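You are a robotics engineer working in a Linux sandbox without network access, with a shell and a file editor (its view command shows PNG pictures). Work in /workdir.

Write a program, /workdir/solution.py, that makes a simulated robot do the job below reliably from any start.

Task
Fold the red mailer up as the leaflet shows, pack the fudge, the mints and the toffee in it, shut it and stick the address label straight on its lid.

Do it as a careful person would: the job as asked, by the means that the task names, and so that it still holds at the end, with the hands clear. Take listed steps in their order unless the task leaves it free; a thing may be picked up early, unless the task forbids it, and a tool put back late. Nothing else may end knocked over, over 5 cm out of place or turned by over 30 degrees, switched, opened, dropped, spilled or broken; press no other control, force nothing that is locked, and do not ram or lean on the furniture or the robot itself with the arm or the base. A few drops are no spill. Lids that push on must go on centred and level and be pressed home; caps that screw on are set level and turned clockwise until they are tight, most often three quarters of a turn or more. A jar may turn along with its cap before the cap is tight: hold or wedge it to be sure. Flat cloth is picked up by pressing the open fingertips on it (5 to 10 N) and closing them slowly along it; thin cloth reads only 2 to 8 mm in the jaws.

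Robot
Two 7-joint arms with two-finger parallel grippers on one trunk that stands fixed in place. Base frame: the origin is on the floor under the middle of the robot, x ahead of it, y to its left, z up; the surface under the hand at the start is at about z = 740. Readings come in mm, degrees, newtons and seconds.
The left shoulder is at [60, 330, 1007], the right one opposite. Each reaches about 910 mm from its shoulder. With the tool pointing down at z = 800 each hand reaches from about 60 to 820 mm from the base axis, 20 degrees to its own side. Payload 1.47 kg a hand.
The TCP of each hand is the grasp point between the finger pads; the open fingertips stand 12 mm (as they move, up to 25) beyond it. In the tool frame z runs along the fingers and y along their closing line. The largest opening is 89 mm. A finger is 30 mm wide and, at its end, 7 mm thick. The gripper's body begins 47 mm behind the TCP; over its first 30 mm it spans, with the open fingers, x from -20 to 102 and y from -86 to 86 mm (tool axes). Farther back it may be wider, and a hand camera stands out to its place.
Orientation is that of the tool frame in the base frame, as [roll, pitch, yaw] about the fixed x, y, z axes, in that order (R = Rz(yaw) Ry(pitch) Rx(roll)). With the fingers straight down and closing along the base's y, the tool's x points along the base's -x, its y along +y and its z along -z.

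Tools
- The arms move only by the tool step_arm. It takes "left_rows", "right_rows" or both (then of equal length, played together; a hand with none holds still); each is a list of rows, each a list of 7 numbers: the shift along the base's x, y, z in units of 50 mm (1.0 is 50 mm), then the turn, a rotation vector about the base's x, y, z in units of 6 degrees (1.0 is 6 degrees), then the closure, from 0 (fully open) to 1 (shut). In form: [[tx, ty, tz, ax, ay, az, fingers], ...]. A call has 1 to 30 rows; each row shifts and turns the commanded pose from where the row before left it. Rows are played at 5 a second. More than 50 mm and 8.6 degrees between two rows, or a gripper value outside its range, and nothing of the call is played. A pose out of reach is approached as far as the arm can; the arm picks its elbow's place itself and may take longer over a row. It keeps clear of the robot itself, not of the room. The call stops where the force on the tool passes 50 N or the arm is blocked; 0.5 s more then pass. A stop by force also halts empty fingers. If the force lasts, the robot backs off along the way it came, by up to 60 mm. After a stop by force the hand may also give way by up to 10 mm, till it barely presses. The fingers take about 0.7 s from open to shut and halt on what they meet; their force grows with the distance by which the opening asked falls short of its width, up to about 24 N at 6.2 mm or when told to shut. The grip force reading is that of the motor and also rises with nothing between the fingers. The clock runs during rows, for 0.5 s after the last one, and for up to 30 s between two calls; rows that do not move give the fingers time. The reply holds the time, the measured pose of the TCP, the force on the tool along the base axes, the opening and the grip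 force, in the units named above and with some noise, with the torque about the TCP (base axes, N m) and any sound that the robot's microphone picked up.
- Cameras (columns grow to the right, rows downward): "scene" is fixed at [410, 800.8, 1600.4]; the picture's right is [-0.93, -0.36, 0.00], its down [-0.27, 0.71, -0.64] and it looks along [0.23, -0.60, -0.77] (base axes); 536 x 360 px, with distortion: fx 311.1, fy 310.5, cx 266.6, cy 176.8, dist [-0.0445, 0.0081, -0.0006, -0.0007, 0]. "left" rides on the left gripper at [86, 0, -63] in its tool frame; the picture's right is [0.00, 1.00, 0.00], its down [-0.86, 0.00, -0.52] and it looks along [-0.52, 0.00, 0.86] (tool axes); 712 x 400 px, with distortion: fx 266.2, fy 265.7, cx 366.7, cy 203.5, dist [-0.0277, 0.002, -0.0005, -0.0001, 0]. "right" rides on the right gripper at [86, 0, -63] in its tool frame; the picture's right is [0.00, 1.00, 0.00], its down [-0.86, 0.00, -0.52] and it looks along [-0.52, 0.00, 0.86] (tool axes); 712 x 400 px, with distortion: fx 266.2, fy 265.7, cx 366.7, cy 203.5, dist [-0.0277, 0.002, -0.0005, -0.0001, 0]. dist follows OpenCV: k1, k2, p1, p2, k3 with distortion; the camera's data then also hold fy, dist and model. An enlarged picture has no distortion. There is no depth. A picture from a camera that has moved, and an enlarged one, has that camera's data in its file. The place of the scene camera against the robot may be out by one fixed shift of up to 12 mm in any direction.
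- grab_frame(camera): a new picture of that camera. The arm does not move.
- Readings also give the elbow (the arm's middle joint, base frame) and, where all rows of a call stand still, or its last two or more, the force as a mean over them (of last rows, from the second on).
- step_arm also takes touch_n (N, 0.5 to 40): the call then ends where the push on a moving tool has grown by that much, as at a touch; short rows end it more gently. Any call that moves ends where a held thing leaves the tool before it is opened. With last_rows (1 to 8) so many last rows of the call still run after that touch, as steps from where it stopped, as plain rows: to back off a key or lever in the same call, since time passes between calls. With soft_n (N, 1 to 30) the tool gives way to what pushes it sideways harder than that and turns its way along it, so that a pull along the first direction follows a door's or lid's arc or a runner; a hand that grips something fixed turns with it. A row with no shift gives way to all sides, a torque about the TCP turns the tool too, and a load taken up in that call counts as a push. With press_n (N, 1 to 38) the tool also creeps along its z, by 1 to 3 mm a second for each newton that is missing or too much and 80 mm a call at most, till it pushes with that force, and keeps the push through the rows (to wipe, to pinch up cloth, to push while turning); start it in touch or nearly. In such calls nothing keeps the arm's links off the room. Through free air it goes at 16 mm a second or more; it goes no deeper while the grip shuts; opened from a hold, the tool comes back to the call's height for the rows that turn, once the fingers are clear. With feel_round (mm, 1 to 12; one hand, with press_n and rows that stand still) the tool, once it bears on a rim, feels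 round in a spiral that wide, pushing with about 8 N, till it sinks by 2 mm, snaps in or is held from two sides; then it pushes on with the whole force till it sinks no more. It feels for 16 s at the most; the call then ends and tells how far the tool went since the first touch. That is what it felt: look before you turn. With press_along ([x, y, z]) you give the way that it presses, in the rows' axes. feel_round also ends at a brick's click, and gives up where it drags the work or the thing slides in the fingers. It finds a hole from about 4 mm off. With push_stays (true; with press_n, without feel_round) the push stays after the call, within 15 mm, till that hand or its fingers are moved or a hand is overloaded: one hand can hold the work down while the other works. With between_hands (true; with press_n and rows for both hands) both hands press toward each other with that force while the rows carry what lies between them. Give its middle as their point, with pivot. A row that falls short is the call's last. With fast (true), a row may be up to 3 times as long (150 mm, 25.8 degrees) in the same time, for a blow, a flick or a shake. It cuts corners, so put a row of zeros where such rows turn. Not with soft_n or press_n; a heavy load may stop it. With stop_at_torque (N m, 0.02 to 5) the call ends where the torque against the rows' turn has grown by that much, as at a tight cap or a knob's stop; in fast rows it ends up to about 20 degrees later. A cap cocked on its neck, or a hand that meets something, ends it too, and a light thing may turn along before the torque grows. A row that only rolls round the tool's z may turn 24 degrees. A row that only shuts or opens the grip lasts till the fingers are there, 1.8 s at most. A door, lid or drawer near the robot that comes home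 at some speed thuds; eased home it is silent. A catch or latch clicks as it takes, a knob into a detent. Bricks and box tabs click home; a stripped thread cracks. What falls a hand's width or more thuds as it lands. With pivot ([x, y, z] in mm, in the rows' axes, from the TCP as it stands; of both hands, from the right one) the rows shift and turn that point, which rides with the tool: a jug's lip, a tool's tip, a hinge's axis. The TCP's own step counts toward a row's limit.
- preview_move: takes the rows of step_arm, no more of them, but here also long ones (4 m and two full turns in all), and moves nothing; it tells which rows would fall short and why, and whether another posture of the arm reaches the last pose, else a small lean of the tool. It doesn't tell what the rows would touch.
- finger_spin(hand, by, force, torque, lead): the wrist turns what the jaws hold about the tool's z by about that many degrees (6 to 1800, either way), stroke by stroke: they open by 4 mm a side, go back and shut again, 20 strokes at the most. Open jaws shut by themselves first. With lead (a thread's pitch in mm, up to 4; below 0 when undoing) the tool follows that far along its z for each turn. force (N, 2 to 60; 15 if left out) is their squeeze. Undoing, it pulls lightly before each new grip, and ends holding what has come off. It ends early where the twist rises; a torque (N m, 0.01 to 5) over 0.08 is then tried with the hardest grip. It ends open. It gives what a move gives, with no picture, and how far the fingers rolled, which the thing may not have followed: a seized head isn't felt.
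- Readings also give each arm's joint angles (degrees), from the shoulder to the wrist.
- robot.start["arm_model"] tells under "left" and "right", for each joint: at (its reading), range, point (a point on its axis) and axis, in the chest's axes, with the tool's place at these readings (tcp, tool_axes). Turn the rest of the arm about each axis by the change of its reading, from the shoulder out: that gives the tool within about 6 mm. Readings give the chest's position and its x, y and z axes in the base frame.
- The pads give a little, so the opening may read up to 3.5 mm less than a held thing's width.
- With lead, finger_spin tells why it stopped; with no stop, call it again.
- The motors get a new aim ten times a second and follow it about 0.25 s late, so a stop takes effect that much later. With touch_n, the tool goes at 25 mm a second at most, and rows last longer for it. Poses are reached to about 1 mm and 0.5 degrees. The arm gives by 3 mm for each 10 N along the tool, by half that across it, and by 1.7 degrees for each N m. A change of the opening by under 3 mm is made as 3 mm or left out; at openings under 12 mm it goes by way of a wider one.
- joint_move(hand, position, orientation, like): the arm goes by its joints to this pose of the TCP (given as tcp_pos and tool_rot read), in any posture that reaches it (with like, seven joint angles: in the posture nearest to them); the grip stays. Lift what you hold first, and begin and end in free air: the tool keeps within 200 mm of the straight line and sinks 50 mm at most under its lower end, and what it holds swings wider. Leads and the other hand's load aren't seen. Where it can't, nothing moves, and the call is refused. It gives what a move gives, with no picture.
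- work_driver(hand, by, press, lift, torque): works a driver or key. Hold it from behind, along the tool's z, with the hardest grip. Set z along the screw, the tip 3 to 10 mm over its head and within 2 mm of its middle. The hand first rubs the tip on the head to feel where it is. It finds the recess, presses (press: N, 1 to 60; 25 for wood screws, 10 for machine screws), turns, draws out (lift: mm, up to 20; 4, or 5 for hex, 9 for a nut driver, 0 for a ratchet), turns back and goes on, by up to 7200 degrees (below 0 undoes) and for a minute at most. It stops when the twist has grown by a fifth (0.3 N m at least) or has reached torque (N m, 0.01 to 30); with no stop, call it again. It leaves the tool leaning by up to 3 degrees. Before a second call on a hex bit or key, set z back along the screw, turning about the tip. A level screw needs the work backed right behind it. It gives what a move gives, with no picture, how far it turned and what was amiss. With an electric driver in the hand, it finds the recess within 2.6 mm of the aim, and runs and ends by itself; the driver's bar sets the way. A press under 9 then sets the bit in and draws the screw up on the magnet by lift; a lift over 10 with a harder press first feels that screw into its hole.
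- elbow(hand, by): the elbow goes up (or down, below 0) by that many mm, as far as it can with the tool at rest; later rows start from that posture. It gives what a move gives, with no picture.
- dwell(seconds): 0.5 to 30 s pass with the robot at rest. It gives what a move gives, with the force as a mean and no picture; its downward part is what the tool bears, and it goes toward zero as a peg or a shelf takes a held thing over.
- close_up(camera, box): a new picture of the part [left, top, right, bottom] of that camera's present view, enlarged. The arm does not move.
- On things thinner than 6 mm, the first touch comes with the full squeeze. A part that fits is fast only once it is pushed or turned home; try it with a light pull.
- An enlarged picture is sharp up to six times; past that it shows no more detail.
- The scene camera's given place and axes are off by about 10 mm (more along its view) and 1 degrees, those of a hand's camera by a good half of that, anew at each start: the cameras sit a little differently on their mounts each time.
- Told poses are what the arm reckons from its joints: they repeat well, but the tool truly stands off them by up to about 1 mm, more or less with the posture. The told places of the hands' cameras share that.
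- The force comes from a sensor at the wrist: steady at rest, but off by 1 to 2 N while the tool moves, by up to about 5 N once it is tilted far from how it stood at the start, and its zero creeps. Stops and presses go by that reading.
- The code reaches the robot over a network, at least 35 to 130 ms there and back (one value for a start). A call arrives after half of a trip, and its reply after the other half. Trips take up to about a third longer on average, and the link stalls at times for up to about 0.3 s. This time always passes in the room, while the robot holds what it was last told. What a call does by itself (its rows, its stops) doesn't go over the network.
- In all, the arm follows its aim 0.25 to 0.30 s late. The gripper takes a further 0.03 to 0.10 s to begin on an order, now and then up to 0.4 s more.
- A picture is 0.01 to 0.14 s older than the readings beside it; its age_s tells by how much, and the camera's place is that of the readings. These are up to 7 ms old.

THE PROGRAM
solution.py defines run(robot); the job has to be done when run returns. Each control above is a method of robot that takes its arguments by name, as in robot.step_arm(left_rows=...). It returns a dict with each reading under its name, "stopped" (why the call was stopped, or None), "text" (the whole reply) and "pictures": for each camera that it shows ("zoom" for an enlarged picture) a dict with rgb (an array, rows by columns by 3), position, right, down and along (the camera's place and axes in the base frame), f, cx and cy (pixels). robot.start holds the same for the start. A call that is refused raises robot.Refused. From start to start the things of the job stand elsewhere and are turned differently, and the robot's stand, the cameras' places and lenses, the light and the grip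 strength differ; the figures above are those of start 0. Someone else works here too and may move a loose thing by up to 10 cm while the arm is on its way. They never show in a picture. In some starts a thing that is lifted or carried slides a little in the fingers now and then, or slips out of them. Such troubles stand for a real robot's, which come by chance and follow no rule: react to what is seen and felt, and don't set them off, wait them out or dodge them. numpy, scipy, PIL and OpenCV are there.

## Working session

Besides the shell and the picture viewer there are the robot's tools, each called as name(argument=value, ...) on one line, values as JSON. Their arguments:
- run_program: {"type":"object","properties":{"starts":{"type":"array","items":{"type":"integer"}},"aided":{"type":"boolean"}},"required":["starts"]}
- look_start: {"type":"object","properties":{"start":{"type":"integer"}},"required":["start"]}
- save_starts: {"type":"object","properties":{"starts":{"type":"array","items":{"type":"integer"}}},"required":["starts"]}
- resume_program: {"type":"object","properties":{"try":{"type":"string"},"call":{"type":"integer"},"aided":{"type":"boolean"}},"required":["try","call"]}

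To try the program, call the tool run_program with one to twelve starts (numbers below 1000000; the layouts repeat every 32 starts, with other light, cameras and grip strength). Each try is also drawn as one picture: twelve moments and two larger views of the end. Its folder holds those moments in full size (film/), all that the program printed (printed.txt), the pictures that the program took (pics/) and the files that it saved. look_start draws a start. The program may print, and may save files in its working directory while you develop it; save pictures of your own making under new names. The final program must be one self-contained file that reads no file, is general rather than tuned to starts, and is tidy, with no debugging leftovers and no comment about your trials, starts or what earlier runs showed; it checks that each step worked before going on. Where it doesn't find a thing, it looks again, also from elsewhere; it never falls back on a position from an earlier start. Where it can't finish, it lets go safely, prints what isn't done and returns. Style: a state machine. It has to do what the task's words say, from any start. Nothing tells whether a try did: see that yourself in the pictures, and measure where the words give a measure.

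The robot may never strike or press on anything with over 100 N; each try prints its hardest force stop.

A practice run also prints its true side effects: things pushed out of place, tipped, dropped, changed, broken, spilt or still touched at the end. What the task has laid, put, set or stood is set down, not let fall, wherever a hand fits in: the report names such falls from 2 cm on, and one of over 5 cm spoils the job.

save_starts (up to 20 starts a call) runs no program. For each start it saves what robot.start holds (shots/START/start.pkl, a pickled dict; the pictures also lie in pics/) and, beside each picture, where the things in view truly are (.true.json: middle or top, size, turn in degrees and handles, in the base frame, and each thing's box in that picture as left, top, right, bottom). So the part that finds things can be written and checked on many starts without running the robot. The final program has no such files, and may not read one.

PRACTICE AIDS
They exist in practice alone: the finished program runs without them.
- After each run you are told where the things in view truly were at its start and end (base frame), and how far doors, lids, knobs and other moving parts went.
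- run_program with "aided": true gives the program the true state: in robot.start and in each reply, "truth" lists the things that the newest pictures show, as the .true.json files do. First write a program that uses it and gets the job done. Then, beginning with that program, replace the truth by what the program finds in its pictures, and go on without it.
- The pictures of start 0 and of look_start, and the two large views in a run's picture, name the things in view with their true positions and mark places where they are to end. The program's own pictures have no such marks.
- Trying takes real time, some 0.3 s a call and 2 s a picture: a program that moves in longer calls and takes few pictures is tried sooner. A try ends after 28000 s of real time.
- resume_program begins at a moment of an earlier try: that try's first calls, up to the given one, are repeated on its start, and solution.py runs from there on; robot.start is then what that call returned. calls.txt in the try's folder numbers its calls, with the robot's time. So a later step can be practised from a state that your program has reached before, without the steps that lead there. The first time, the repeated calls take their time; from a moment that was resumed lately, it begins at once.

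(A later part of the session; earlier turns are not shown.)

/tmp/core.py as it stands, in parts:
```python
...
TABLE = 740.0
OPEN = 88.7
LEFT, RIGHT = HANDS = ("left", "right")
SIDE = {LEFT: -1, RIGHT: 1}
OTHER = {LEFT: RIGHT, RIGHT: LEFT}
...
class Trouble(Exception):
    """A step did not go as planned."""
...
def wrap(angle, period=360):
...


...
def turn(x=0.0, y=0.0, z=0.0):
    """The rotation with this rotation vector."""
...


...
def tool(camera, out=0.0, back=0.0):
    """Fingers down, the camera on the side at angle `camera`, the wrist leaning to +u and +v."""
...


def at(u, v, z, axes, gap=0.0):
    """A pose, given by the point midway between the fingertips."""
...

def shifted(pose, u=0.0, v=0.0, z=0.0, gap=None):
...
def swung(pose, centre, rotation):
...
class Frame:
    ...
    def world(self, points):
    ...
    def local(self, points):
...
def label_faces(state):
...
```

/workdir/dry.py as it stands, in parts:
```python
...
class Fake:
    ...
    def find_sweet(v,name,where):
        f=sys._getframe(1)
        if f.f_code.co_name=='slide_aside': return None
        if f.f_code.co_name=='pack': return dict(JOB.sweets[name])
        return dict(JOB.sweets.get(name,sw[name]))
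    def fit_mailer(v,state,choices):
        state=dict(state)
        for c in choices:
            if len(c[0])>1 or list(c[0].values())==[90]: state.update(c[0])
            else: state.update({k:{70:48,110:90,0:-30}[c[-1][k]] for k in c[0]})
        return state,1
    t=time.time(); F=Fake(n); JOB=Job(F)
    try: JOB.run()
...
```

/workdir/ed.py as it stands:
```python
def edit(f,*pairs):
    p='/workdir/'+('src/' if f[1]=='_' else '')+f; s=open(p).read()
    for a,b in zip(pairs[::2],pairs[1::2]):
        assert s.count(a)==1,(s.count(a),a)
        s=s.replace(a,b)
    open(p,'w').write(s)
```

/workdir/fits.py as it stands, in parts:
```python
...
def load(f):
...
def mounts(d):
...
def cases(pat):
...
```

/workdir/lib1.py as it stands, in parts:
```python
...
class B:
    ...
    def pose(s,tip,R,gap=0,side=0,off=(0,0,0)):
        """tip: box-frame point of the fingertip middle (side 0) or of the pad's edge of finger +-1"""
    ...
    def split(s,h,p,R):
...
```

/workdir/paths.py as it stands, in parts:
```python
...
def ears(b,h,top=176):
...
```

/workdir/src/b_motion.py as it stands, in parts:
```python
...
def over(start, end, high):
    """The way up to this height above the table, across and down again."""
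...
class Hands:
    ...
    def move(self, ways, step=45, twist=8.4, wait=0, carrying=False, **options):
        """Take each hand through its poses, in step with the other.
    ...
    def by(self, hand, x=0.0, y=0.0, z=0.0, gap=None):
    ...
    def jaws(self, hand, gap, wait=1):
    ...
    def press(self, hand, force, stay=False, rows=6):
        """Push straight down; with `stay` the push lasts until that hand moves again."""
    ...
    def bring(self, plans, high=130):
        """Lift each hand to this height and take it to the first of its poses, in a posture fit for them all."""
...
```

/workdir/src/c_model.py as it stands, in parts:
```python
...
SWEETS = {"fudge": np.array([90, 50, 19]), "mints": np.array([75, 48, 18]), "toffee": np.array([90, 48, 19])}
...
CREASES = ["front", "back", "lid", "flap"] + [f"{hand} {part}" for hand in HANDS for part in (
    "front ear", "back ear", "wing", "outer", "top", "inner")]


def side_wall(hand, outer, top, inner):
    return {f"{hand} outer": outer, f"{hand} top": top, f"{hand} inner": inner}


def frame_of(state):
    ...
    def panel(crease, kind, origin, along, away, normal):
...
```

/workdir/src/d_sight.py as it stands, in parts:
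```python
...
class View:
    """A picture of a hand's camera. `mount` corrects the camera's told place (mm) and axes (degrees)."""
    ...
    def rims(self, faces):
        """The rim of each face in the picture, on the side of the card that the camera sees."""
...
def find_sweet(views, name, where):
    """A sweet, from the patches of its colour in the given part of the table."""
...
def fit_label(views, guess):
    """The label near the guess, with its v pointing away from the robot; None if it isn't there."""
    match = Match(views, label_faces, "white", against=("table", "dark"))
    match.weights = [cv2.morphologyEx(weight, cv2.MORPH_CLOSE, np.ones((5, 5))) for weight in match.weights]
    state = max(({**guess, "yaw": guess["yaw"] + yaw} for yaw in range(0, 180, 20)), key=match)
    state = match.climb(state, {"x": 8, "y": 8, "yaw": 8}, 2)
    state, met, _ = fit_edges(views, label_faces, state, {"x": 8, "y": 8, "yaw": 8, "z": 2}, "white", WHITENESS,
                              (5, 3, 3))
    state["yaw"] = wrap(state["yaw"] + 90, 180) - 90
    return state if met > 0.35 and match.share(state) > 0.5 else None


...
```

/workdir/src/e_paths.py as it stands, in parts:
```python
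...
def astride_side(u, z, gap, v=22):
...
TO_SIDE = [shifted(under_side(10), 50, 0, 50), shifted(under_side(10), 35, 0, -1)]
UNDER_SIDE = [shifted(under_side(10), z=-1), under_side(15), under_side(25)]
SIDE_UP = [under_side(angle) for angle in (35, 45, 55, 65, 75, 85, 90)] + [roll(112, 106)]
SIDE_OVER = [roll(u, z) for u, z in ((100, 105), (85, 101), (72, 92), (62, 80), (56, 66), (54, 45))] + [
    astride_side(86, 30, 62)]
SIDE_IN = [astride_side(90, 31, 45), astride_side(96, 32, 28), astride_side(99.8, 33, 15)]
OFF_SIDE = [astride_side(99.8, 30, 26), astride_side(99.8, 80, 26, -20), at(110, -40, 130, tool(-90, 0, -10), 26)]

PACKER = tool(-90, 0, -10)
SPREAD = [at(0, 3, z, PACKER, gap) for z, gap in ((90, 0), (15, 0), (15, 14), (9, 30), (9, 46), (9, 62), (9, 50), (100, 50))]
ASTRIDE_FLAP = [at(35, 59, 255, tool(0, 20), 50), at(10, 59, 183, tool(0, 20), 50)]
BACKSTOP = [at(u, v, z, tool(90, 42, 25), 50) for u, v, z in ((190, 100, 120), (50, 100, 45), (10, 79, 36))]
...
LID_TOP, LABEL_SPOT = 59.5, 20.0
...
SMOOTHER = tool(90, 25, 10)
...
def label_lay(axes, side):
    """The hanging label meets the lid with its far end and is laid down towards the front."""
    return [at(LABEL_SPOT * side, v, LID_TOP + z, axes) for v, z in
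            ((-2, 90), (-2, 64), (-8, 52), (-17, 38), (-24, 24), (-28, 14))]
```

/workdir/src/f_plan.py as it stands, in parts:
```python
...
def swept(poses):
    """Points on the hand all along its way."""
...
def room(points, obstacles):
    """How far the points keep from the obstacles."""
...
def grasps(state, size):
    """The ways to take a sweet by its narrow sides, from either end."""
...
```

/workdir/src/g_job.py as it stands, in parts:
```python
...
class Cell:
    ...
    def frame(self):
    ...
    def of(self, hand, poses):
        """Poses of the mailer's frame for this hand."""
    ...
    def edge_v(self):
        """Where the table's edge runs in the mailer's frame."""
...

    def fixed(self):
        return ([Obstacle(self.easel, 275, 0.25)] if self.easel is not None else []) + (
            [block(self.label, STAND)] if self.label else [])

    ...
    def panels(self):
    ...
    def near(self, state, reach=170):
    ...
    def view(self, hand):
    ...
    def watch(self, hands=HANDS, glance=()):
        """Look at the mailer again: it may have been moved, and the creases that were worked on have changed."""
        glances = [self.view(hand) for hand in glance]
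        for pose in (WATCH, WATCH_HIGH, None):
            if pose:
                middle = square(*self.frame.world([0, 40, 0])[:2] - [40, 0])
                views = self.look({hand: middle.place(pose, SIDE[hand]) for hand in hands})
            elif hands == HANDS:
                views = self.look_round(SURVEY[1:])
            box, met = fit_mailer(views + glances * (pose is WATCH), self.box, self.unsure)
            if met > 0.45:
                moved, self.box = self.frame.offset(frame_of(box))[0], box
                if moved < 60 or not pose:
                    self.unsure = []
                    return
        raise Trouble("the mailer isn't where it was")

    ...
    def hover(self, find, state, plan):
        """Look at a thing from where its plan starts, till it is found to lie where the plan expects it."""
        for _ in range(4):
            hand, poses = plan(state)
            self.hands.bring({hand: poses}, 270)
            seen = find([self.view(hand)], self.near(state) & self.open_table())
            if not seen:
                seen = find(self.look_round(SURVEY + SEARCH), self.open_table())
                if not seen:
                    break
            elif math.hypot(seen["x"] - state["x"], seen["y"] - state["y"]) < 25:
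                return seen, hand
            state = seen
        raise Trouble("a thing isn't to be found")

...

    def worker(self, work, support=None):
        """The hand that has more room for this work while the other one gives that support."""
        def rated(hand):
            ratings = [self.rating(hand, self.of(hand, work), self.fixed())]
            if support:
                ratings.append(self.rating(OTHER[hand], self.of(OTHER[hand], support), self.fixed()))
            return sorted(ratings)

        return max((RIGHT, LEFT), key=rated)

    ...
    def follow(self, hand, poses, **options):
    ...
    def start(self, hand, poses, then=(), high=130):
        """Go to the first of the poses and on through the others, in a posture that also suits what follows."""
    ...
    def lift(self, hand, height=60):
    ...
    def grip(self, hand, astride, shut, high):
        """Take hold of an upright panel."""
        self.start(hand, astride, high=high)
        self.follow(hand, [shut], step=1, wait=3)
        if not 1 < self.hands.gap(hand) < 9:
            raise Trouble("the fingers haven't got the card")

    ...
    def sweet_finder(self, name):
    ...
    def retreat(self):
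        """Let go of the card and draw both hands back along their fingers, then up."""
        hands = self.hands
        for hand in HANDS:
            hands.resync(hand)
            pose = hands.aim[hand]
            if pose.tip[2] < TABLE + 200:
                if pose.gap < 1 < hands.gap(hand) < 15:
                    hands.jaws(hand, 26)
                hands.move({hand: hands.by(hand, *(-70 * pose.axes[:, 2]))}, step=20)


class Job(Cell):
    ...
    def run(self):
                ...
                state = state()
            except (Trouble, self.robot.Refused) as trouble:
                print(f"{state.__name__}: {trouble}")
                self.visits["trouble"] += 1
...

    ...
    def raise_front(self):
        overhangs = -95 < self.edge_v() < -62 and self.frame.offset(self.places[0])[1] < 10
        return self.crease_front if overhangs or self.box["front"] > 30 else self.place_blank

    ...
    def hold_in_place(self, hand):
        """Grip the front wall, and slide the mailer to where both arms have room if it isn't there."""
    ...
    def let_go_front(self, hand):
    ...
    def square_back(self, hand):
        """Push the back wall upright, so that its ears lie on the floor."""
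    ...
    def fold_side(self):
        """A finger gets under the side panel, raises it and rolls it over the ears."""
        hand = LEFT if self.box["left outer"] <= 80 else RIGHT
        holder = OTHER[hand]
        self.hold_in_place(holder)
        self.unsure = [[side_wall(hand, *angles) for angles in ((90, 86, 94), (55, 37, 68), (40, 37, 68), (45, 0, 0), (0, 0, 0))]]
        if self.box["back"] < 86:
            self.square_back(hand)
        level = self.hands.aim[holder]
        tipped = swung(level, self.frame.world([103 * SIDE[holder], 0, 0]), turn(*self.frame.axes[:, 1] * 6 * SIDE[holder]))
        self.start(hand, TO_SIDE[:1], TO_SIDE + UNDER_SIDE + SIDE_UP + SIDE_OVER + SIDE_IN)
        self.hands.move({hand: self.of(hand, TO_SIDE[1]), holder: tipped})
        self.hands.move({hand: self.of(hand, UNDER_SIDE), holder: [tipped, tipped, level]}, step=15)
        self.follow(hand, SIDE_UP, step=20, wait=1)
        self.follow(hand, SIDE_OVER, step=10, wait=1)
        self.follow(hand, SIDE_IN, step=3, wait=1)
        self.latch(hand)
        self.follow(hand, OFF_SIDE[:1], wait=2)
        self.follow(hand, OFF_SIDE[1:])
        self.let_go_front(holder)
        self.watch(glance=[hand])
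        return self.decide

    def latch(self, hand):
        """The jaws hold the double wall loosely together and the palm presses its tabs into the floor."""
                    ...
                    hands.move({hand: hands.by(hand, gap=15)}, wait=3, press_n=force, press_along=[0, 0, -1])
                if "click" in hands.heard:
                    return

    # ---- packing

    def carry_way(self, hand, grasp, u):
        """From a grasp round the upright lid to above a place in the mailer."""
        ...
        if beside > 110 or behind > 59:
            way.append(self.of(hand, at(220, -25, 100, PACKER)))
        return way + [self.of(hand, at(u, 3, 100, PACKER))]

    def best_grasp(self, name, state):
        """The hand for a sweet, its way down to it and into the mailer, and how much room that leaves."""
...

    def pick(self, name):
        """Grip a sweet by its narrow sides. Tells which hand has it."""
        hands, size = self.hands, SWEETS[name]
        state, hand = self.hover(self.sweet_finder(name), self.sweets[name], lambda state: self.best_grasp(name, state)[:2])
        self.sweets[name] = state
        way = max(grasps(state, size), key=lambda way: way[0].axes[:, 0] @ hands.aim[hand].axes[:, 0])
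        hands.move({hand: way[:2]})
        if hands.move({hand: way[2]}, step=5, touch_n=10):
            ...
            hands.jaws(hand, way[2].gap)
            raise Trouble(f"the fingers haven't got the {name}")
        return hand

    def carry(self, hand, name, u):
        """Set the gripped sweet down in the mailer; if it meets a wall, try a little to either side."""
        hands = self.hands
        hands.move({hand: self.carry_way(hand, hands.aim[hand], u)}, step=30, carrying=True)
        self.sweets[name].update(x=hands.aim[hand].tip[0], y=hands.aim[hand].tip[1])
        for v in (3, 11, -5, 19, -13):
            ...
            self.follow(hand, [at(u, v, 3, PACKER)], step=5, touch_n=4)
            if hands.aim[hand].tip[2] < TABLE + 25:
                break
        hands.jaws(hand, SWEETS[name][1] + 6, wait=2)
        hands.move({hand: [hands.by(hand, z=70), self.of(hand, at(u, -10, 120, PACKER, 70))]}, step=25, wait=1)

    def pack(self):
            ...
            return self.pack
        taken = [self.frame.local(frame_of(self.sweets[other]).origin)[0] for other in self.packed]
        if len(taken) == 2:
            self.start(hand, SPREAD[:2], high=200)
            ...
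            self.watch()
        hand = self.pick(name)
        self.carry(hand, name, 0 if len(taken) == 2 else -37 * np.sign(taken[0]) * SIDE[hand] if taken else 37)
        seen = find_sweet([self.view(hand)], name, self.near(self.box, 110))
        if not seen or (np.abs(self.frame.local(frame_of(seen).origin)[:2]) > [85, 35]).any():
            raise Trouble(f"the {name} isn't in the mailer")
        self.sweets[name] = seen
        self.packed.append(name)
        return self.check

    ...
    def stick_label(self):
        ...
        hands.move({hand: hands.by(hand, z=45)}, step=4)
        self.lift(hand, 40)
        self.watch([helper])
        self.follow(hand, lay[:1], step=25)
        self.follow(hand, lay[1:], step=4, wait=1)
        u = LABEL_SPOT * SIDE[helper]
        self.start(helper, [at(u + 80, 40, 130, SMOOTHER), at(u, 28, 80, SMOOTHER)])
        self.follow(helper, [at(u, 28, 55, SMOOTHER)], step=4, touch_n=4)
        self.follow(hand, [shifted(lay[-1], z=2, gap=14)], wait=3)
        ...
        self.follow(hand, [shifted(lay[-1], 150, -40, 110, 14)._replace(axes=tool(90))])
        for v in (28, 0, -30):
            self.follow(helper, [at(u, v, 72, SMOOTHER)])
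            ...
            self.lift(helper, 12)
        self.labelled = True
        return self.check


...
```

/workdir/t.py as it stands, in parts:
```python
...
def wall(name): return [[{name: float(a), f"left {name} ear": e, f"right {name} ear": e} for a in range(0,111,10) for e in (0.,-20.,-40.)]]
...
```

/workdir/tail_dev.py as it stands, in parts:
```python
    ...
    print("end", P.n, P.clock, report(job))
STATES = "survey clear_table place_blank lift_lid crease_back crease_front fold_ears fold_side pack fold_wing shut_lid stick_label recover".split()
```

```bash
cd /workdir && cp -r src src_057 && cat > /tmp/e1.py <<'EOF'
from ed import edit
edit('e_paths.py',
'''SIDE_IN = [astride_side(90''', '''SIDE_IN = [astride_side(90''',
'''PACKER = tool(-90, 0, -10)
''', '''
def side_again(outer):
    """A side wall that has sprung back half curled is taken between the jaws and stood up again."""
    astride = at(80, -12, 50, tool(-90, 10, -6), 58)
    way = [swung(astride, np.array([103.2, 0, 1.4]), turn(y=lean)) for lean in np.linspace(min(45, 90 - outer), 0, 5)]
    return [shifted(way[0], *(-55 * way[0].axes[:, 2]))] + way + SIDE_OVER[-2:]


PACKER = tool(-90, 0, -10)
''')
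edit('d_sight.py', 'against=("table", "dark"))', 'against=("table", "dark", "red"))')
edit('g_job.py',
# watch returns views
'''        """Look at the mailer again: it may have been moved, and the creases that were worked on have changed."""''',
'''        """Look at the mailer again: it may have been moved, and the creases that were worked on have changed."""''',
'''                    self.unsure = []
                    return
''','''                    self.unsure = []
                    return views
''',
# hover height
'''            self.hands.bring({hand: poses}, 270)
            seen = find(''','''            self.hands.bring({hand: poses}, self.clear_height(hand, poses[0]))
            seen = find(''',
'''    def worker(self, work''','''    def clear_height(self, hand, goal):
        """How high the hand has to go on its way to this pose."""
        obstacles = self.panels() + self.fixed()
        return next((high for high in (130, 170, 220)
                     if room(swept(over(self.hands.aim[hand], goal, high)[:2]), obstacles) > 20), 270)

    def worker(self, work''',
# grip guard
'''        self.start(hand, astride, high=high)
        self.follow(hand, [shut], step=1, wait=3)
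''','''        self.start(hand, astride[:1], astride, high)
        if self.follow(hand, astride[1:], touch_n=9):
            raise Trouble("a finger has landed on the card")
        self.follow(hand, [shut], step=1, wait=3)
''',
# retreat
'''        """Let go of the card and draw both hands back along their fingers, then up."""''',
'''        """Set down a sweet or let go of the card, and draw both hands back along their fingers."""''',
'''            pose = hands.aim[hand]
            if pose.tip[2] < TABLE + 200:
                if pose.gap < 1 < hands.gap(hand) < 15:
                    hands.jaws(hand, 26)
                hands.move({hand: hands.by(hand, *(-70 * pose.axes[:, 2]))}, step=20)
''','''            if hands.aim[hand].gap < 1 < hands.gap(hand):
                if hands.gap(hand) > 15:
                    hands.move({hand: hands.by(hand, z=TABLE + 3 - hands.aim[hand].tip[2])}, step=5, touch_n=4)
                hands.jaws(hand, min(OPEN, max(26, hands.gap(hand) + 8)))
            if hands.aim[hand].tip[2] < TABLE + 200:
                hands.move({hand: hands.by(hand, *(-70 * hands.aim[hand].axes[:, 2]))}, step=20)
''',
'''            except (Trouble, self.robot.Refused) as trouble:
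                print(f"{state.__name__}: {trouble}")''','''            except (Trouble, self.robot.Refused, ValueError, cv2.error) as trouble:
                print(f"{state.__name__}: {trouble}")''',
'''overhangs = -95 < self.edge_v() < -62''','''overhangs = -95 < self.edge_v() < -54''',
# side walls
'''        """A finger gets under the side panel, raises it and rolls it over the ears."""
        hand = LEFT if self.box["left outer"] <= 80 else RIGHT
        holder = OTHER[hand]
        self.hold_in_place(holder)
        self.unsure = [[side_wall(hand, *angles) for angles in ((90, 86, 94), (55, 37, 68), (40, 37, 68), (45, 0, 0), (0, 0, 0))]]
        if self.box["back"] < 86:
            self.square_back(hand)
        level = self.hands.aim[holder]
        tipped = swung(level, self.frame.world([103 * SIDE[holder], 0, 0]), turn(*self.frame.axes[:, 1] * 6 * SIDE[holder]))
        self.start(hand, TO_SIDE[:1], TO_SIDE + UNDER_SIDE + SIDE_UP + SIDE_OVER + SIDE_IN)
        self.hands.move({hand: self.of(hand, TO_SIDE[1]), holder: tipped})
        self.hands.move({hand: self.of(hand, UNDER_SIDE), holder: [tipped, tipped, level]}, step=15)
        self.follow(hand, SIDE_UP, step=20, wait=1)
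        self.follow(hand, SIDE_OVER, step=10, wait=1)
        self.follow(hand, SIDE_IN, step=3, wait=1)
        self.latch(hand)
        self.follow(hand, OFF_SIDE[:1], wait=2)
        self.follow(hand, OFF_SIDE[1:])
        self.let_go_front(holder)
        self.watch(glance=[hand])
        return self.decide
''','''        """A side panel is rolled over the ears and latched, while the other hand holds the front wall."""
        hand = LEFT if self.box["left outer"] <= 80 else RIGHT
        self.hold_in_place(OTHER[hand])
        self.unsure = [[side_wall(hand, *angles)
                        for angles in (LATCHED, (55, 37, 68), (40, 37, 68), (45, 0, 0), (0, 0, 0))]]
        if self.box["back"] < 86:
            self.square_back(hand)
        if self.box[f"{hand} inner"] < 35:
            self.roll_side(hand)
        else:
            way = side_again(self.box[f"{hand} outer"])
            self.start(hand, way[:1], way + SIDE_IN)
            self.follow(hand, way[1:], step=10, wait=1)
        self.follow(hand, SIDE_IN, step=3, wait=1)
        self.latch(hand)
        self.follow(hand, OFF_SIDE[:1], wait=2)
        self.follow(hand, OFF_SIDE[1:])
        self.let_go_front(OTHER[hand])
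        self.watch(glance=[hand])
        if self.box[f"{hand} outer"] > 80:
            self.box.update(side_wall(hand, *LATCHED))
        return self.decide

    def roll_side(self, hand):
        """The holding hand tips the mailer a little, so that a finger gets under the flat side panel."""
        holder = OTHER[hand]
        level, side = self.hands.aim[holder], SIDE[holder]
        tipped = swung(level, self.frame.world([103 * side, 0, 0]), turn(*self.frame.axes[:, 1] * 6 * side))
        self.start(hand, TO_SIDE[:1], TO_SIDE + UNDER_SIDE + SIDE_UP + SIDE_OVER + SIDE_IN)
        self.hands.move({hand: self.of(hand, TO_SIDE[1]), holder: tipped})
        self.hands.move({hand: self.of(hand, UNDER_SIDE), holder: [tipped, tipped, level]}, step=15)
        self.follow(hand, SIDE_UP, step=20, wait=1)
        self.follow(hand, SIDE_OVER, step=10, wait=1)
''',
'''                if "click" in hands.heard:
                    return
''','''                if "click" in hands.heard:
                    hands.press(hand, 22, rows=8)
                    return
''',
# carry
'''        hands.move({hand: self.carry_way(hand, hands.aim[hand], u)}, step=30, carrying=True)
''','''        hands.move({hand: self.carry_way(hand, hands.aim[hand], u)}, step=30, carrying=True)
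''',
'''            if hands.aim[hand].tip[2] < TABLE + 25:
                break
        hands.jaws(''','''            if hands.aim[hand].tip[2] < TABLE + 30:
                break
        else:
            self.follow(hand, [at(u, v, 100, PACKER), BESIDE_BOX], step=30)
            self.sweets[name].update(x=hands.aim[hand].tip[0], y=hands.aim[hand].tip[1])
            raise Trouble(f"the {name} doesn't go in")
        hands.jaws(''',
'''way.append(self.of(hand, at(220, -25, 100, PACKER)))''','''way.append(self.of(hand, BESIDE_BOX))''',
'''        """Grip a sweet by its narrow sides. Tells which hand has it."""
        hands, size = self.hands, SWEETS[name]
        state, hand = self.hover(self.sweet_finder(name), self.sweets[name], lambda state: self.best_grasp(name, state)[:2])
        self.sweets[name] = state
        way = max(grasps(state, size), key=lambda way: way[0].axes[:, 0] @ hands.aim[hand].axes[:, 0])
''','''        """Grip a sweet by its narrow sides."""
        hands, size = self.hands, SWEETS[name]
        way = max(grasps(self.sweets[name], size), key=lambda way: way[0].axes[:, 0] @ hands.aim[hand].axes[:, 0])
''',
'def pick(self, name):','def pick(self, hand, name):',
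'''            raise Trouble(f"the fingers haven't got the {name}")
        return hand
''','''            raise Trouble(f"the fingers haven't got the {name}")
''',
'''        taken = [self.frame.local(frame_of(self.sweets[other]).origin)[0] for other in self.packed]
''','''        taken = [self.within(self.sweets[other])[0] for other in self.packed]
''',
'''        hand = self.pick(name)
        self.carry(hand, name, 0 if len(taken) == 2 else -37 * np.sign(taken[0]) * SIDE[hand] if taken else 37)
        seen = find_sweet([self.view(hand)], name, self.near(self.box, 110))
        if not seen or (np.abs(self.frame.local(frame_of(seen).origin)[:2]) > [85, 35]).any():
            raise Trouble(f"the {name} isn't in the mailer")
        self.sweets[name] = seen
        self.packed.append(name)
''','''        self.sweets[name], hand = self.hover(self.sweet_finder(name), self.sweets[name],
                                             lambda state: self.best_grasp(name, state)[:2])
        if not self.inside(self.sweets[name]):
            self.pick(hand, name)
            self.carry(hand, name, 0 if len(taken) == 2 else -37 * np.sign(taken[0]) * SIDE[hand] if taken else 37)
            seen = find_sweet([self.view(hand)], name, self.near(self.box, 110))
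            if not seen or not self.inside(seen):
                raise Trouble(f"the {name} isn't in the mailer")
            self.sweets[name] = seen
        self.packed.append(name)
''',
'''    def fixed(self):
''','''    def within(self, state):
        """Where a thing lies in the mailer's frame."""
        return self.frame.local(frame_of(state).origin)[:2]

    def inside(self, state):
        return (np.abs(self.within(state)) < [85, 40]).all()

    def fixed(self):
''',
# label
'''        self.lift(hand, 40)
        self.watch([helper])
''','''        self.lift(hand, 40)
        if fit_label([self.view(hand)], self.label):
            raise Trouble("the label has stayed on its stand")
        self.watch([helper])
''',
'''        self.labelled = True
        return self.check
''','''        return self.check_label

    def check_label(self):
        """A label that sticks askew can't be put right."""
        views = self.watch()
        x, y, _ = self.frame.world([LABEL_SPOT, 0, 0])
        seen = fit_label(views, {"x": x, "y": y, "z": LID_TOP, "yaw": self.box["yaw"]})
        self.labelled = bool(seen) and abs(wrap(seen["yaw"] - self.box["yaw"], 180)) < 6
        return None if seen and not self.labelled else self.decide
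''')
edit('e_paths.py','''SPREAD = [at(0, 3, z, PACKER, gap) for z, gap in ((90, 0), (15, 0), (15, 14), (9, 30), (9, 46), (9, 62), (9, 50), (100, 50))]
''','''BESIDE_BOX = at(220, -25, 100, PACKER)
SPREAD = [at(0, 3, z, PACKER, gap)
          for z, gap in ((90, 0), (15, 0), (15, 14), (9, 30), (9, 46), (9, 62), (9, 50), (100, 50))]
''')
edit('c_model.py','''def side_wall(hand''','''def side_wall(hand''',
'''    "front ear", "back ear", "wing", "outer", "top", "inner")]
''','''    "front ear", "back ear", "wing", "outer", "top", "inner")]
LATCHED = (90.0, 86.0, 94.0)
''')
EOF
PYTHONPATH=. python3 /tmp/e1.py && ls runs | tail -5 && ls runs/057*/pics | tail -8 && tail -32 runs/057*/log.txt | cut -c1-200
```

```text
055_start0
055_start4
056_start0
056_start10
057_start0
384_right.json
384_right.png
394_left.json
394_left.png
414_left.json
414_left.png
415_right.json
415_right.png
334 724s grab_ stick_label:1607 hover:1141 view:1101 right
335 727s step_ stick_label:1612 bring:317 |r [255. -54. 320.] F[-0. -1.  0.] g88.7
336 732s joint stick_label:1612 bring:319 repose:325 |r [254. -53. 320.] F[ 0. -0.  1.] g88.7
337 735s step_ stick_label:1612 bring:322 |r [263. 242. 130.] F[-0. -0.  1.] g26.5
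338 736s step_ stick_label:1613 |r [259. 251.  69.] F[ 0. -0.  1.] g26.5
339 738s step_ stick_label:1614 |r [240. 277.  70.] F[-0. -1.  1.] g26.5
340 740s step_ stick_label:1615 |r [236. 284.  85.] F[-1.  1.  5.] g0.3
341 744s step_ stick_label:1616 |r [237. 283. 126.] F[-0. -0.  1.] g0.3
342 744s step_ stick_label:1617 lift:1178 |r [237. 282. 166.] F[ 0. -1.  1.] g0.3
343 746s step_ stick_label:1618 watch:1116 look:1104 bring:322 |l [-190.   -0.  210.] F[-0.  0. -0.] g88.7
344 746s grab_ stick_label:1618 watch:1116 look:1105 view:1101 left
345 750s step_ stick_label:1619 |r [ 21.  -2. 150.] F[-0.  0.  1.] g0.3
346 755s step_ stick_label:1620 |r [ 20. -28.  74.] F[0. 1. 2.] g0.3
347 758s step_ stick_label:1622 start:1173 bring:322 |l [-60.  40. 130.] F[ 0.  1. -1.] g0.0
348 760s step_ stick_label:1622 start:1175 |l [20. 28. 80.] F[ 0.  1. -0.] g0.0
349 762s step_ stick_label:1623 |l [20. 29. 65.] F[-0.  1.  1.] g0.0 q[144 -75 -97 112 -59 58 66]
350 763s step_ stick_label:1624 |r [ 21. -28.  76.] F[-0. -0.  1.] g13.9
351 765s step_ stick_label:1625 |r [ 21. -68. 106.] F[-0. -0.  0.] g13.9
352 769s step_ stick_label:1626 |r [171. -68. 184.] F[0. 0. 0.] g13.9
353 770s step_ stick_label:1628 |l [20. 27. 71.] F[ 0.  1. -1.] g0.0
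354 771s step_ stick_label:1629 |l [21. 27. 65.] F[-0.  1.  1.] g0.0 q[144 -74 -97 113 -59 57 66]
355 772s step_ stick_label:1630 lift:1178 |l [20. 27. 76.] F[-0.  1. -1.] g0.0
356 773s step_ stick_label:1628 |l [19.  1. 72.] F[ 0.  1. -0.] g0.0
357 774s step_ stick_label:1629 |l [19.  1. 64.] F[-0.  0.  1.] g0.0 q[142 -73 -97 118 -59 55 69]
358 775s step_ stick_label:1630 lift:1178 |l [19.  0. 75.] F[ 0.  1. -1.] g0.0
359 776s step_ stick_label:1628 |l [ 20. -30.  71.] F[-0.  1. -1.] g0.0
360 778s step_ stick_label:1629 |l [ 20. -30.  62.] F[-0.  0.  1.] g0.0 q[140 -71 -97 124 -60 52 72]
361 778s step_ stick_label:1630 lift:1178 |l [ 20. -31.  74.] F[ 0.  0. -1.] g0.0
362 782s step_ check:1295 watch:1116 look:1104 bring:322 |l [-190.   -1.  210.] F[-0.  0. -0.] g88.7 |r [191.   1. 211.] F[-0. -0.  1.] g88.7
363 782s grab_ check:1295 watch:1116 look:1105 view:1101 left
364 782s grab_ check:1295 watch:1116 look:1105 view:1101 right
365 784s step_ finish:1305 bring:322 |l [-286.  -43.  320.] F[-0. -0. -0.] g88.7 |r [273. -40. 320.] F[0. 0. 0.] g88.7
```

```bash
cd /workdir && cat > /tmp/t1.py <<'EOF'
exec(open('fits.py').read())
for d,n,views,state,choices,out,T in cases('057*'):
    if n>360:
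        b=out[0]; F=frame_of(b); x,y,_=F.world([LABEL_SPOT,0,0])
        s=fit_label(views,{"x":x,"y":y,"z":LID_TOP,"yaw":b["yaw"]}); print(s, F.local(frame_of(s).origin), wrap(s['yaw']-b['yaw'],180))
        print([ (k,v) for k,v in T.items() if 'label' in k])
    elif n>330:
        b=out[0]; F=frame_of(b); x,y,_=F.world([LABEL_SPOT,0,0])
        print(n,fit_label(views,{"x":x,"y":y,"z":LID_TOP,"yaw":b["yaw"]}))
EOF
PYTHONPATH=. python3 /tmp/t1.py; cat out.sh; nproc; (for s in "0 1" "3 8" "11 16" "22 24"; do python3 dry.py $s & done; wait)
```

```text
#!/bin/bash
d=$(ls -d /workdir/runs/* | tail -1); [ -n "$1" ] && d=$(ls -d /workdir/runs/$(printf %03d $1)_*); echo $d; date +%T; cut -c1-${2:-260} $d/printed.txt
2
Not done: raise the back wall, raise the front wall, fold the ears, fold the side walls, pack the sweets, fold the wings, shut the lid, stick on the label
3 calls 121 clock 366 reposes 1 B 501 30 {} 11s
Not done: raise the back wall, raise the front wall, fold the ears, fold the side walls, pack the sweets, fold the wings, shut the lid, stick on the label
0 calls 138 clock 436 reposes 10 B 450 0 {} 15s
Not done: raise the back wall, raise the front wall, fold the ears, fold the side walls, pack the sweets, fold the wings, shut the lid, stick on the label
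11 calls 138 clock 396 reposes 2 B 450 40 {} 17s
Not done: raise the back wall, raise the front wall, fold the ears, fold the side walls, pack the sweets, fold the wings, shut the lid, stick on the label
22 calls 144 clock 432 reposes 8 B 410 0 {} 18s
Not done: raise the back wall, raise the front wall, fold the ears, fold the side walls, pack the sweets, fold the wings, shut the lid, stick on the label
8 calls 129 clock 378 reposes 1 B 500 0 {} 15s
Not done: raise the back wall, raise the front wall, fold the ears, fold the side walls, pack the sweets, fold the wings, shut the lid, stick on the label
24 calls 128 clock 371 reposes 0 B 550 0 {} 12s
Not done: raise the back wall, raise the front wall, fold the ears, fold the side walls, pack the sweets, fold the wings, shut the lid, stick on the label
1 calls 139 clock 401 reposes 2 B 352 0 {} 17s
Not done: raise the back wall, raise the front wall, fold the ears, fold the side walls, pack the sweets, fold the wings, shut the lid, stick on the label
16 calls 148 clock 461 reposes 12 B 440 20 {'place_blank:rreach': -2} 16sTraceback (most recent call last):
  File "/tmp/t1.py", line 1, in <module>
    exec(open('fits.py').read())
    ~~~~^^^^^^^^^^^^^^^^^^^^^^^^
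  File "<string>", line 4, in <module>
  File "<string>", line 11, in <module>
ModuleNotFoundError: No module named 'cv2'
```

```bash
cd /workdir && PYTHONPATH=.:$PYTHONPATH python3 /tmp/t1.py; python3 - <<'EOF'
from ed import edit
edit('dry.py','''            if len(c[0])>1 or list''','''            k=list(c[0])[0]
            if k in('front','back') and len(c[0])>1: state[k]=90
            elif k=='back' and len(c)==3: state[k]=90
            elif len(c[0])>1 or list''',
'''    t=time.time(); F=Fake(n)''','''    def fit_label(v,g): return dict(g) if g['z']==LID_TOP else None
    t=time.time(); F=Fake(n)''',
'''            if f.f_code.co_name=='pack': return''' if 0 else '''if f.f_code.co_name=='pack': return''','''if f.f_code.co_name=='pack': return''')
EOF
(for s in "0 1 3 8" "11 16 22 24"; do python3 dry.py $s & done; wait)
```

```text
!! pics 33 grabs 32
344 None
Traceback (most recent call last):
  File "/workdir/dry.py", line 62, in <module>
    try: JOB.run()
         ~~~~~~~^^
  File "core", line 1291, in run
  File "core", line 1662, in stick_label
  File "/workdir/dry.py", line 60, in fit_label
    def fit_label(v,g): return dict(g) if g['z']==LID_TOP else None
                                          ~^^^^^
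KeyError: 'z'

0 calls 234 clock 650 reposes 27 B 450 0 {} 7s
Traceback (most recent call last):
  File "/workdir/dry.py", line 62, in <module>
    try: JOB.run()
         ~~~~~~~^^
  File "core", line 1291, in run
  File "core", line 1662, in stick_label
  File "/workdir/dry.py", line 60, in fit_label
    def fit_label(v,g): return dict(g) if g['z']==LID_TOP else None
                                          ~^^^^^
KeyError: 'z'

11 calls 256 clock 661 reposes 24 B 450 40 {'pack:rroom': 2} 11s
Traceback (most recent call last):
  File "/workdir/dry.py", line 62, in <module>
    try: JOB.run()
         ~~~~~~~^^
  File "core", line 1291, in run
  File "core", line 1662, in stick_label
  File "/workdir/dry.py", line 60, in fit_label
    def fit_label(v,g): return dict(g) if g['z']==LID_TOP else None
                                          ~^^^^^
KeyError: 'z'

1 calls 243 clock 668 reposes 28 B 352 0 {'fold_ears:lroom': -1} 11s
Traceback (most recent call last):
  File "/workdir/dry.py", line 62, in <module>
    try: JOB.run()
         ~~~~~~~^^
  File "core", line 1291, in run
  File "core", line 1662, in stick_label
  File "/workdir/dry.py", line 60, in fit_label
    def fit_label(v,g): return dict(g) if g['z']==LID_TOP else None
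                                          ~^^^^^
KeyError: 'z'

16 calls 252 clock 682 reposes 28 B 440 20 {'place_blank:rreach': -2} 12s
Traceback (most recent call last):
  File "/workdir/dry.py", line 62, in <module>
    try: JOB.run()
         ~~~~~~~^^
  File "core", line 1291, in run
  File "core", line 1662, in stick_label
  File "/workdir/dry.py", line 60, in fit_label
    def fit_label(v,g): return dict(g) if g['z']==LID_TOP else None
                                          ~^^^^^
KeyError: 'z'

3 calls 231 clock 634 reposes 23 B 501 30 {'pack:rroom': 3} 7s
Traceback (most recent call last):
  File "/workdir/dry.py", line 62, in <module>
    try: JOB.run()
         ~~~~~~~^^
  File "core", line 1291, in run
  File "core", line 1662, in stick_label
  File "/workdir/dry.py", line 60, in fit_label
    def fit_label(v,g): return dict(g) if g['z']==LID_TOP else None
                                          ~^^^^^
KeyError: 'z'

22 calls 252 clock 678 reposes 28 B 410 0 {'pack:rroom': -2} 10s
Traceback (most recent call last):
  File "/workdir/dry.py", line 62, in <module>
    try: JOB.run()
         ~~~~~~~^^
  File "core", line 1291, in run
  File "core", line 1662, in stick_label
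  File "/workdir/dry.py", line 60, in fit_label
    def fit_label(v,g): return dict(g) if g['z']==LID_TOP else None
                                          ~^^^^^
KeyError: 'z'

8 calls 228 clock 615 reposes 22 B 500 0 {} 7s
Traceback (most recent call last):
  File "/workdir/dry.py", line 62, in <module>
    try: JOB.run()
         ~~~~~~~^^
  File "core", line 1291, in run
  File "core", line 1662, in stick_label
  File "/workdir/dry.py", line 60, in fit_label
    def fit_label(v,g): return dict(g) if g['z']==LID_TOP else None
                                          ~^^^^^
KeyError: 'z'

24 calls 236 clock 639 reposes 22 B 550 0 {} 8sTraceback (most recent call last):
  File "/tmp/t1.py", line 5, in <module>
    s=fit_label(views,{"x":x,"y":y,"z":LID_TOP,"yaw":b["yaw"]}); print(s, F.local(frame_of(s).origin), wrap(s['yaw']-b['yaw'],180))
                                                                                  ~~~~~~~~^^^
  File "<string>", line 373, in frame_of
TypeError: 'NoneType' object is not subscriptable
```

```bash
cd /workdir && sed -i "s/g\['z'\]==LID_TOP/g.get('z')==LID_TOP/" dry.py && cat > /tmp/t1.py <<'EOF'
exec(open('fits.py').read())
d='runs/057_start0'; M=mounts(d)
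F=pickle.load(open(d+'/fits.pkl','rb'))[-1]; b=F[4][0]; T=F[5]
views=[View(load(d+'/pics/414_left.png'),M['left']),View(load(d+'/pics/415_right.png'),M['right'])]
Fr=frame_of(b); x,y,_=Fr.world([LABEL_SPOT,0,0]); guess={"x":x,"y":y,"z":LID_TOP,"yaw":b["yaw"]}
s=fit_label(views,guess); print(s)
if s: print(Fr.local(frame_of(s).origin), wrap(s['yaw']-b['yaw'],180))
print([ (k,v) for k,v in T.items() if 'label' in k])
ims=[]
for v in views:
    im=cv2.resize(np.uint8(v.rgb),None,fx=3,fy=3,interpolation=cv2.INTER_CUBIC)
    for r in v.rims(label_faces(s or guess)): cv2.polylines(im,[np.int32(((r+.5)*3-.5)*16)],True,(0,255,255),1,cv2.LINE_AA,4)
    c=(r.mean(0)*3).astype(int); ims.append(im[max(0,c[1]-220):c[1]+220,c[0]-330:c[0]+330])
Image.fromarray(np.hstack(ims)).save('pics/m.png')
EOF
PYTHONPATH=.:$PYTHONPATH python3 /tmp/t1.py
```

```text
{'x': np.float64(448.572798064378), 'y': np.float64(-28.430022744087136), 'z': np.float64(59.41927532790241), 'yaw': np.float64(-89.80568008313772)}
[22.1  7.   0. ] 0.519267043272265
[('address label', {'name': 'address label', 'centre': [448.0, -28.0, 799.0], 'size': [64.0, 92.0, 0.0], 'yaw': -90.0, 'tilt': 2, 'foot_top_z': [797.0, 801.0]}), ('label stand', {'name': 'label stand', 'centre': [757.0, -224.0, 775.0], 'size': [90.0, 90.0, 70.0], 'yaw': -56.0, 'tilt': 0, 'foot_top_z': [740.0, 810.0]})]
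```

View /workdir/pics/m.png

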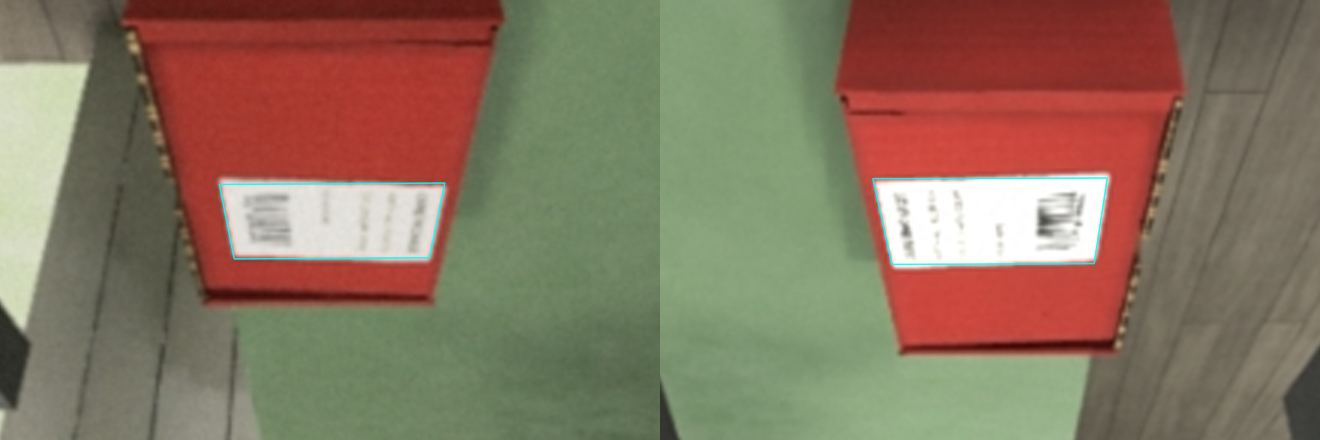

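```bash
cd /workdir && python3 - <<'EOF'
import json,glob
f=sorted(glob.glob('shots/0/pics/*scene*.true.json')+glob.glob('shots/0/*scene*.true.json'))[0]
t=json.load(open(f))
t=t if isinstance(t,list) else t.get('things',t)
for x in t:
    if 'red mailer ' not in x['name']: print(x)
EOF
ls; ls pics | head -50
```

```text
{'name': 'red mailer', 'centre': [525.0, 89.0, 741.0], 'size': [206.0, 118.0, 3.0], 'yaw': -85.0, 'tilt': 0, 'foot_top_z': [740.0, 743.0], 'box': [290, 150, 332, 199]}
{'name': 'fudge', 'centre': [573.0, 452.0, 749.0], 'size': [90.0, 50.0, 19.0], 'yaw': 178.0, 'tilt': 0, 'foot_top_z': [740.0, 759.0], 'box': [246, 242, 281, 270]}
{'name': 'mints', 'centre': [502.0, 538.0, 749.0], 'size': [75.0, 48.0, 18.0], 'yaw': -22.0, 'tilt': 0, 'foot_top_z': [740.0, 758.0], 'box': [261, 276, 292, 308]}
{'name': 'toffee', 'centre': [504.0, -200.0, 749.0], 'size': [90.0, 48.0, 19.0], 'yaw': -159.0, 'tilt': 0, 'foot_top_z': [740.0, 759.0], 'box': [324, 117, 348, 129]}
{'name': 'address label', 'centre': [749.0, -229.0, 810.0], 'size': [64.0, 92.0, 0.0], 'yaw': -56.0, 'tilt': 0, 'foot_top_z': [809.0, 811.0], 'box': [270, 88, 295, 100]}
body.py
build.py
cal.pkl
data.py
dev.py
dry.py
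ed.py
exp.sh
fitctl.py
fits.py
geo.py
kin.py
layouts.pkl
lib0.py
lib1.py
margins.py
margins2.py
mont.py
out.sh
paths.py
pics
reach.py
runs
shots
solution.py
src
src_057
start0
summ.py
t.py
tail_dev.py
tedge.py
tplan.py
vis.py
a.png
all0.png
all1.png
b.png
c.png
g.png
m.png
top0.png
top1.png
```

View /workdir/start0/pics/000_right.png

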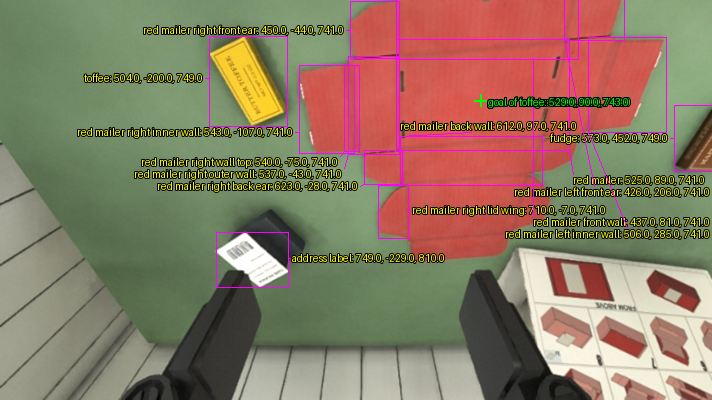

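```bash
cd /workdir && python3 - <<'EOF'
from ed import edit
edit('e_paths.py','((-2, 90), (-2, 64), (-8, 52), (-17, 38), (-24, 24), (-28, 14))','((-7, 90), (-7, 64), (-13, 52), (-22, 38), (-29, 24), (-33, 14))')
edit('g_job.py','at(u + 80, 40, 130, SMOOTHER), at(u, 28, 80, SMOOTHER)','at(u + 80, 40, 130, SMOOTHER), at(u, 25, 80, SMOOTHER)','[at(u, 28, 55, SMOOTHER)]','[at(u, 25, 55, SMOOTHER)]','for v in (28, 0, -30):','for v in (30, 0, -30):')
edit('tail_dev.py','stick_label recover".split()','stick_label recover check_label".split()')
EOF
(for s in "0 1 3 8" "11 16 22 24"; do python3 dry.py $s & done; wait); python3 build.py most=3
```

```text
The mailer is packed, shut and labelled.
0 calls 254 clock 689 reposes 27 B 450 0 {} 8s
The mailer is packed, shut and labelled.
11 calls 276 clock 701 reposes 24 B 450 40 {'pack:rroom': 2} 11s
The mailer is packed, shut and labelled.
1 calls 263 clock 708 reposes 28 B 352 0 {'fold_ears:lroom': -1} 11s
The mailer is packed, shut and labelled.
16 calls 272 clock 722 reposes 28 B 440 20 {'place_blank:rreach': -2} 12s
The mailer is packed, shut and labelled.
3 calls 251 clock 674 reposes 23 B 501 30 {'pack:rroom': 3} 8s
The mailer is packed, shut and labelled.
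22 calls 272 clock 718 reposes 28 B 410 0 {'pack:rroom': -2} 10s
The mailer is packed, shut and labelled.
8 calls 248 clock 655 reposes 22 B 500 0 {} 7s
The mailer is packed, shut and labelled.
24 calls 256 clock 679 reposes 22 B 550 0 {} 9s
```

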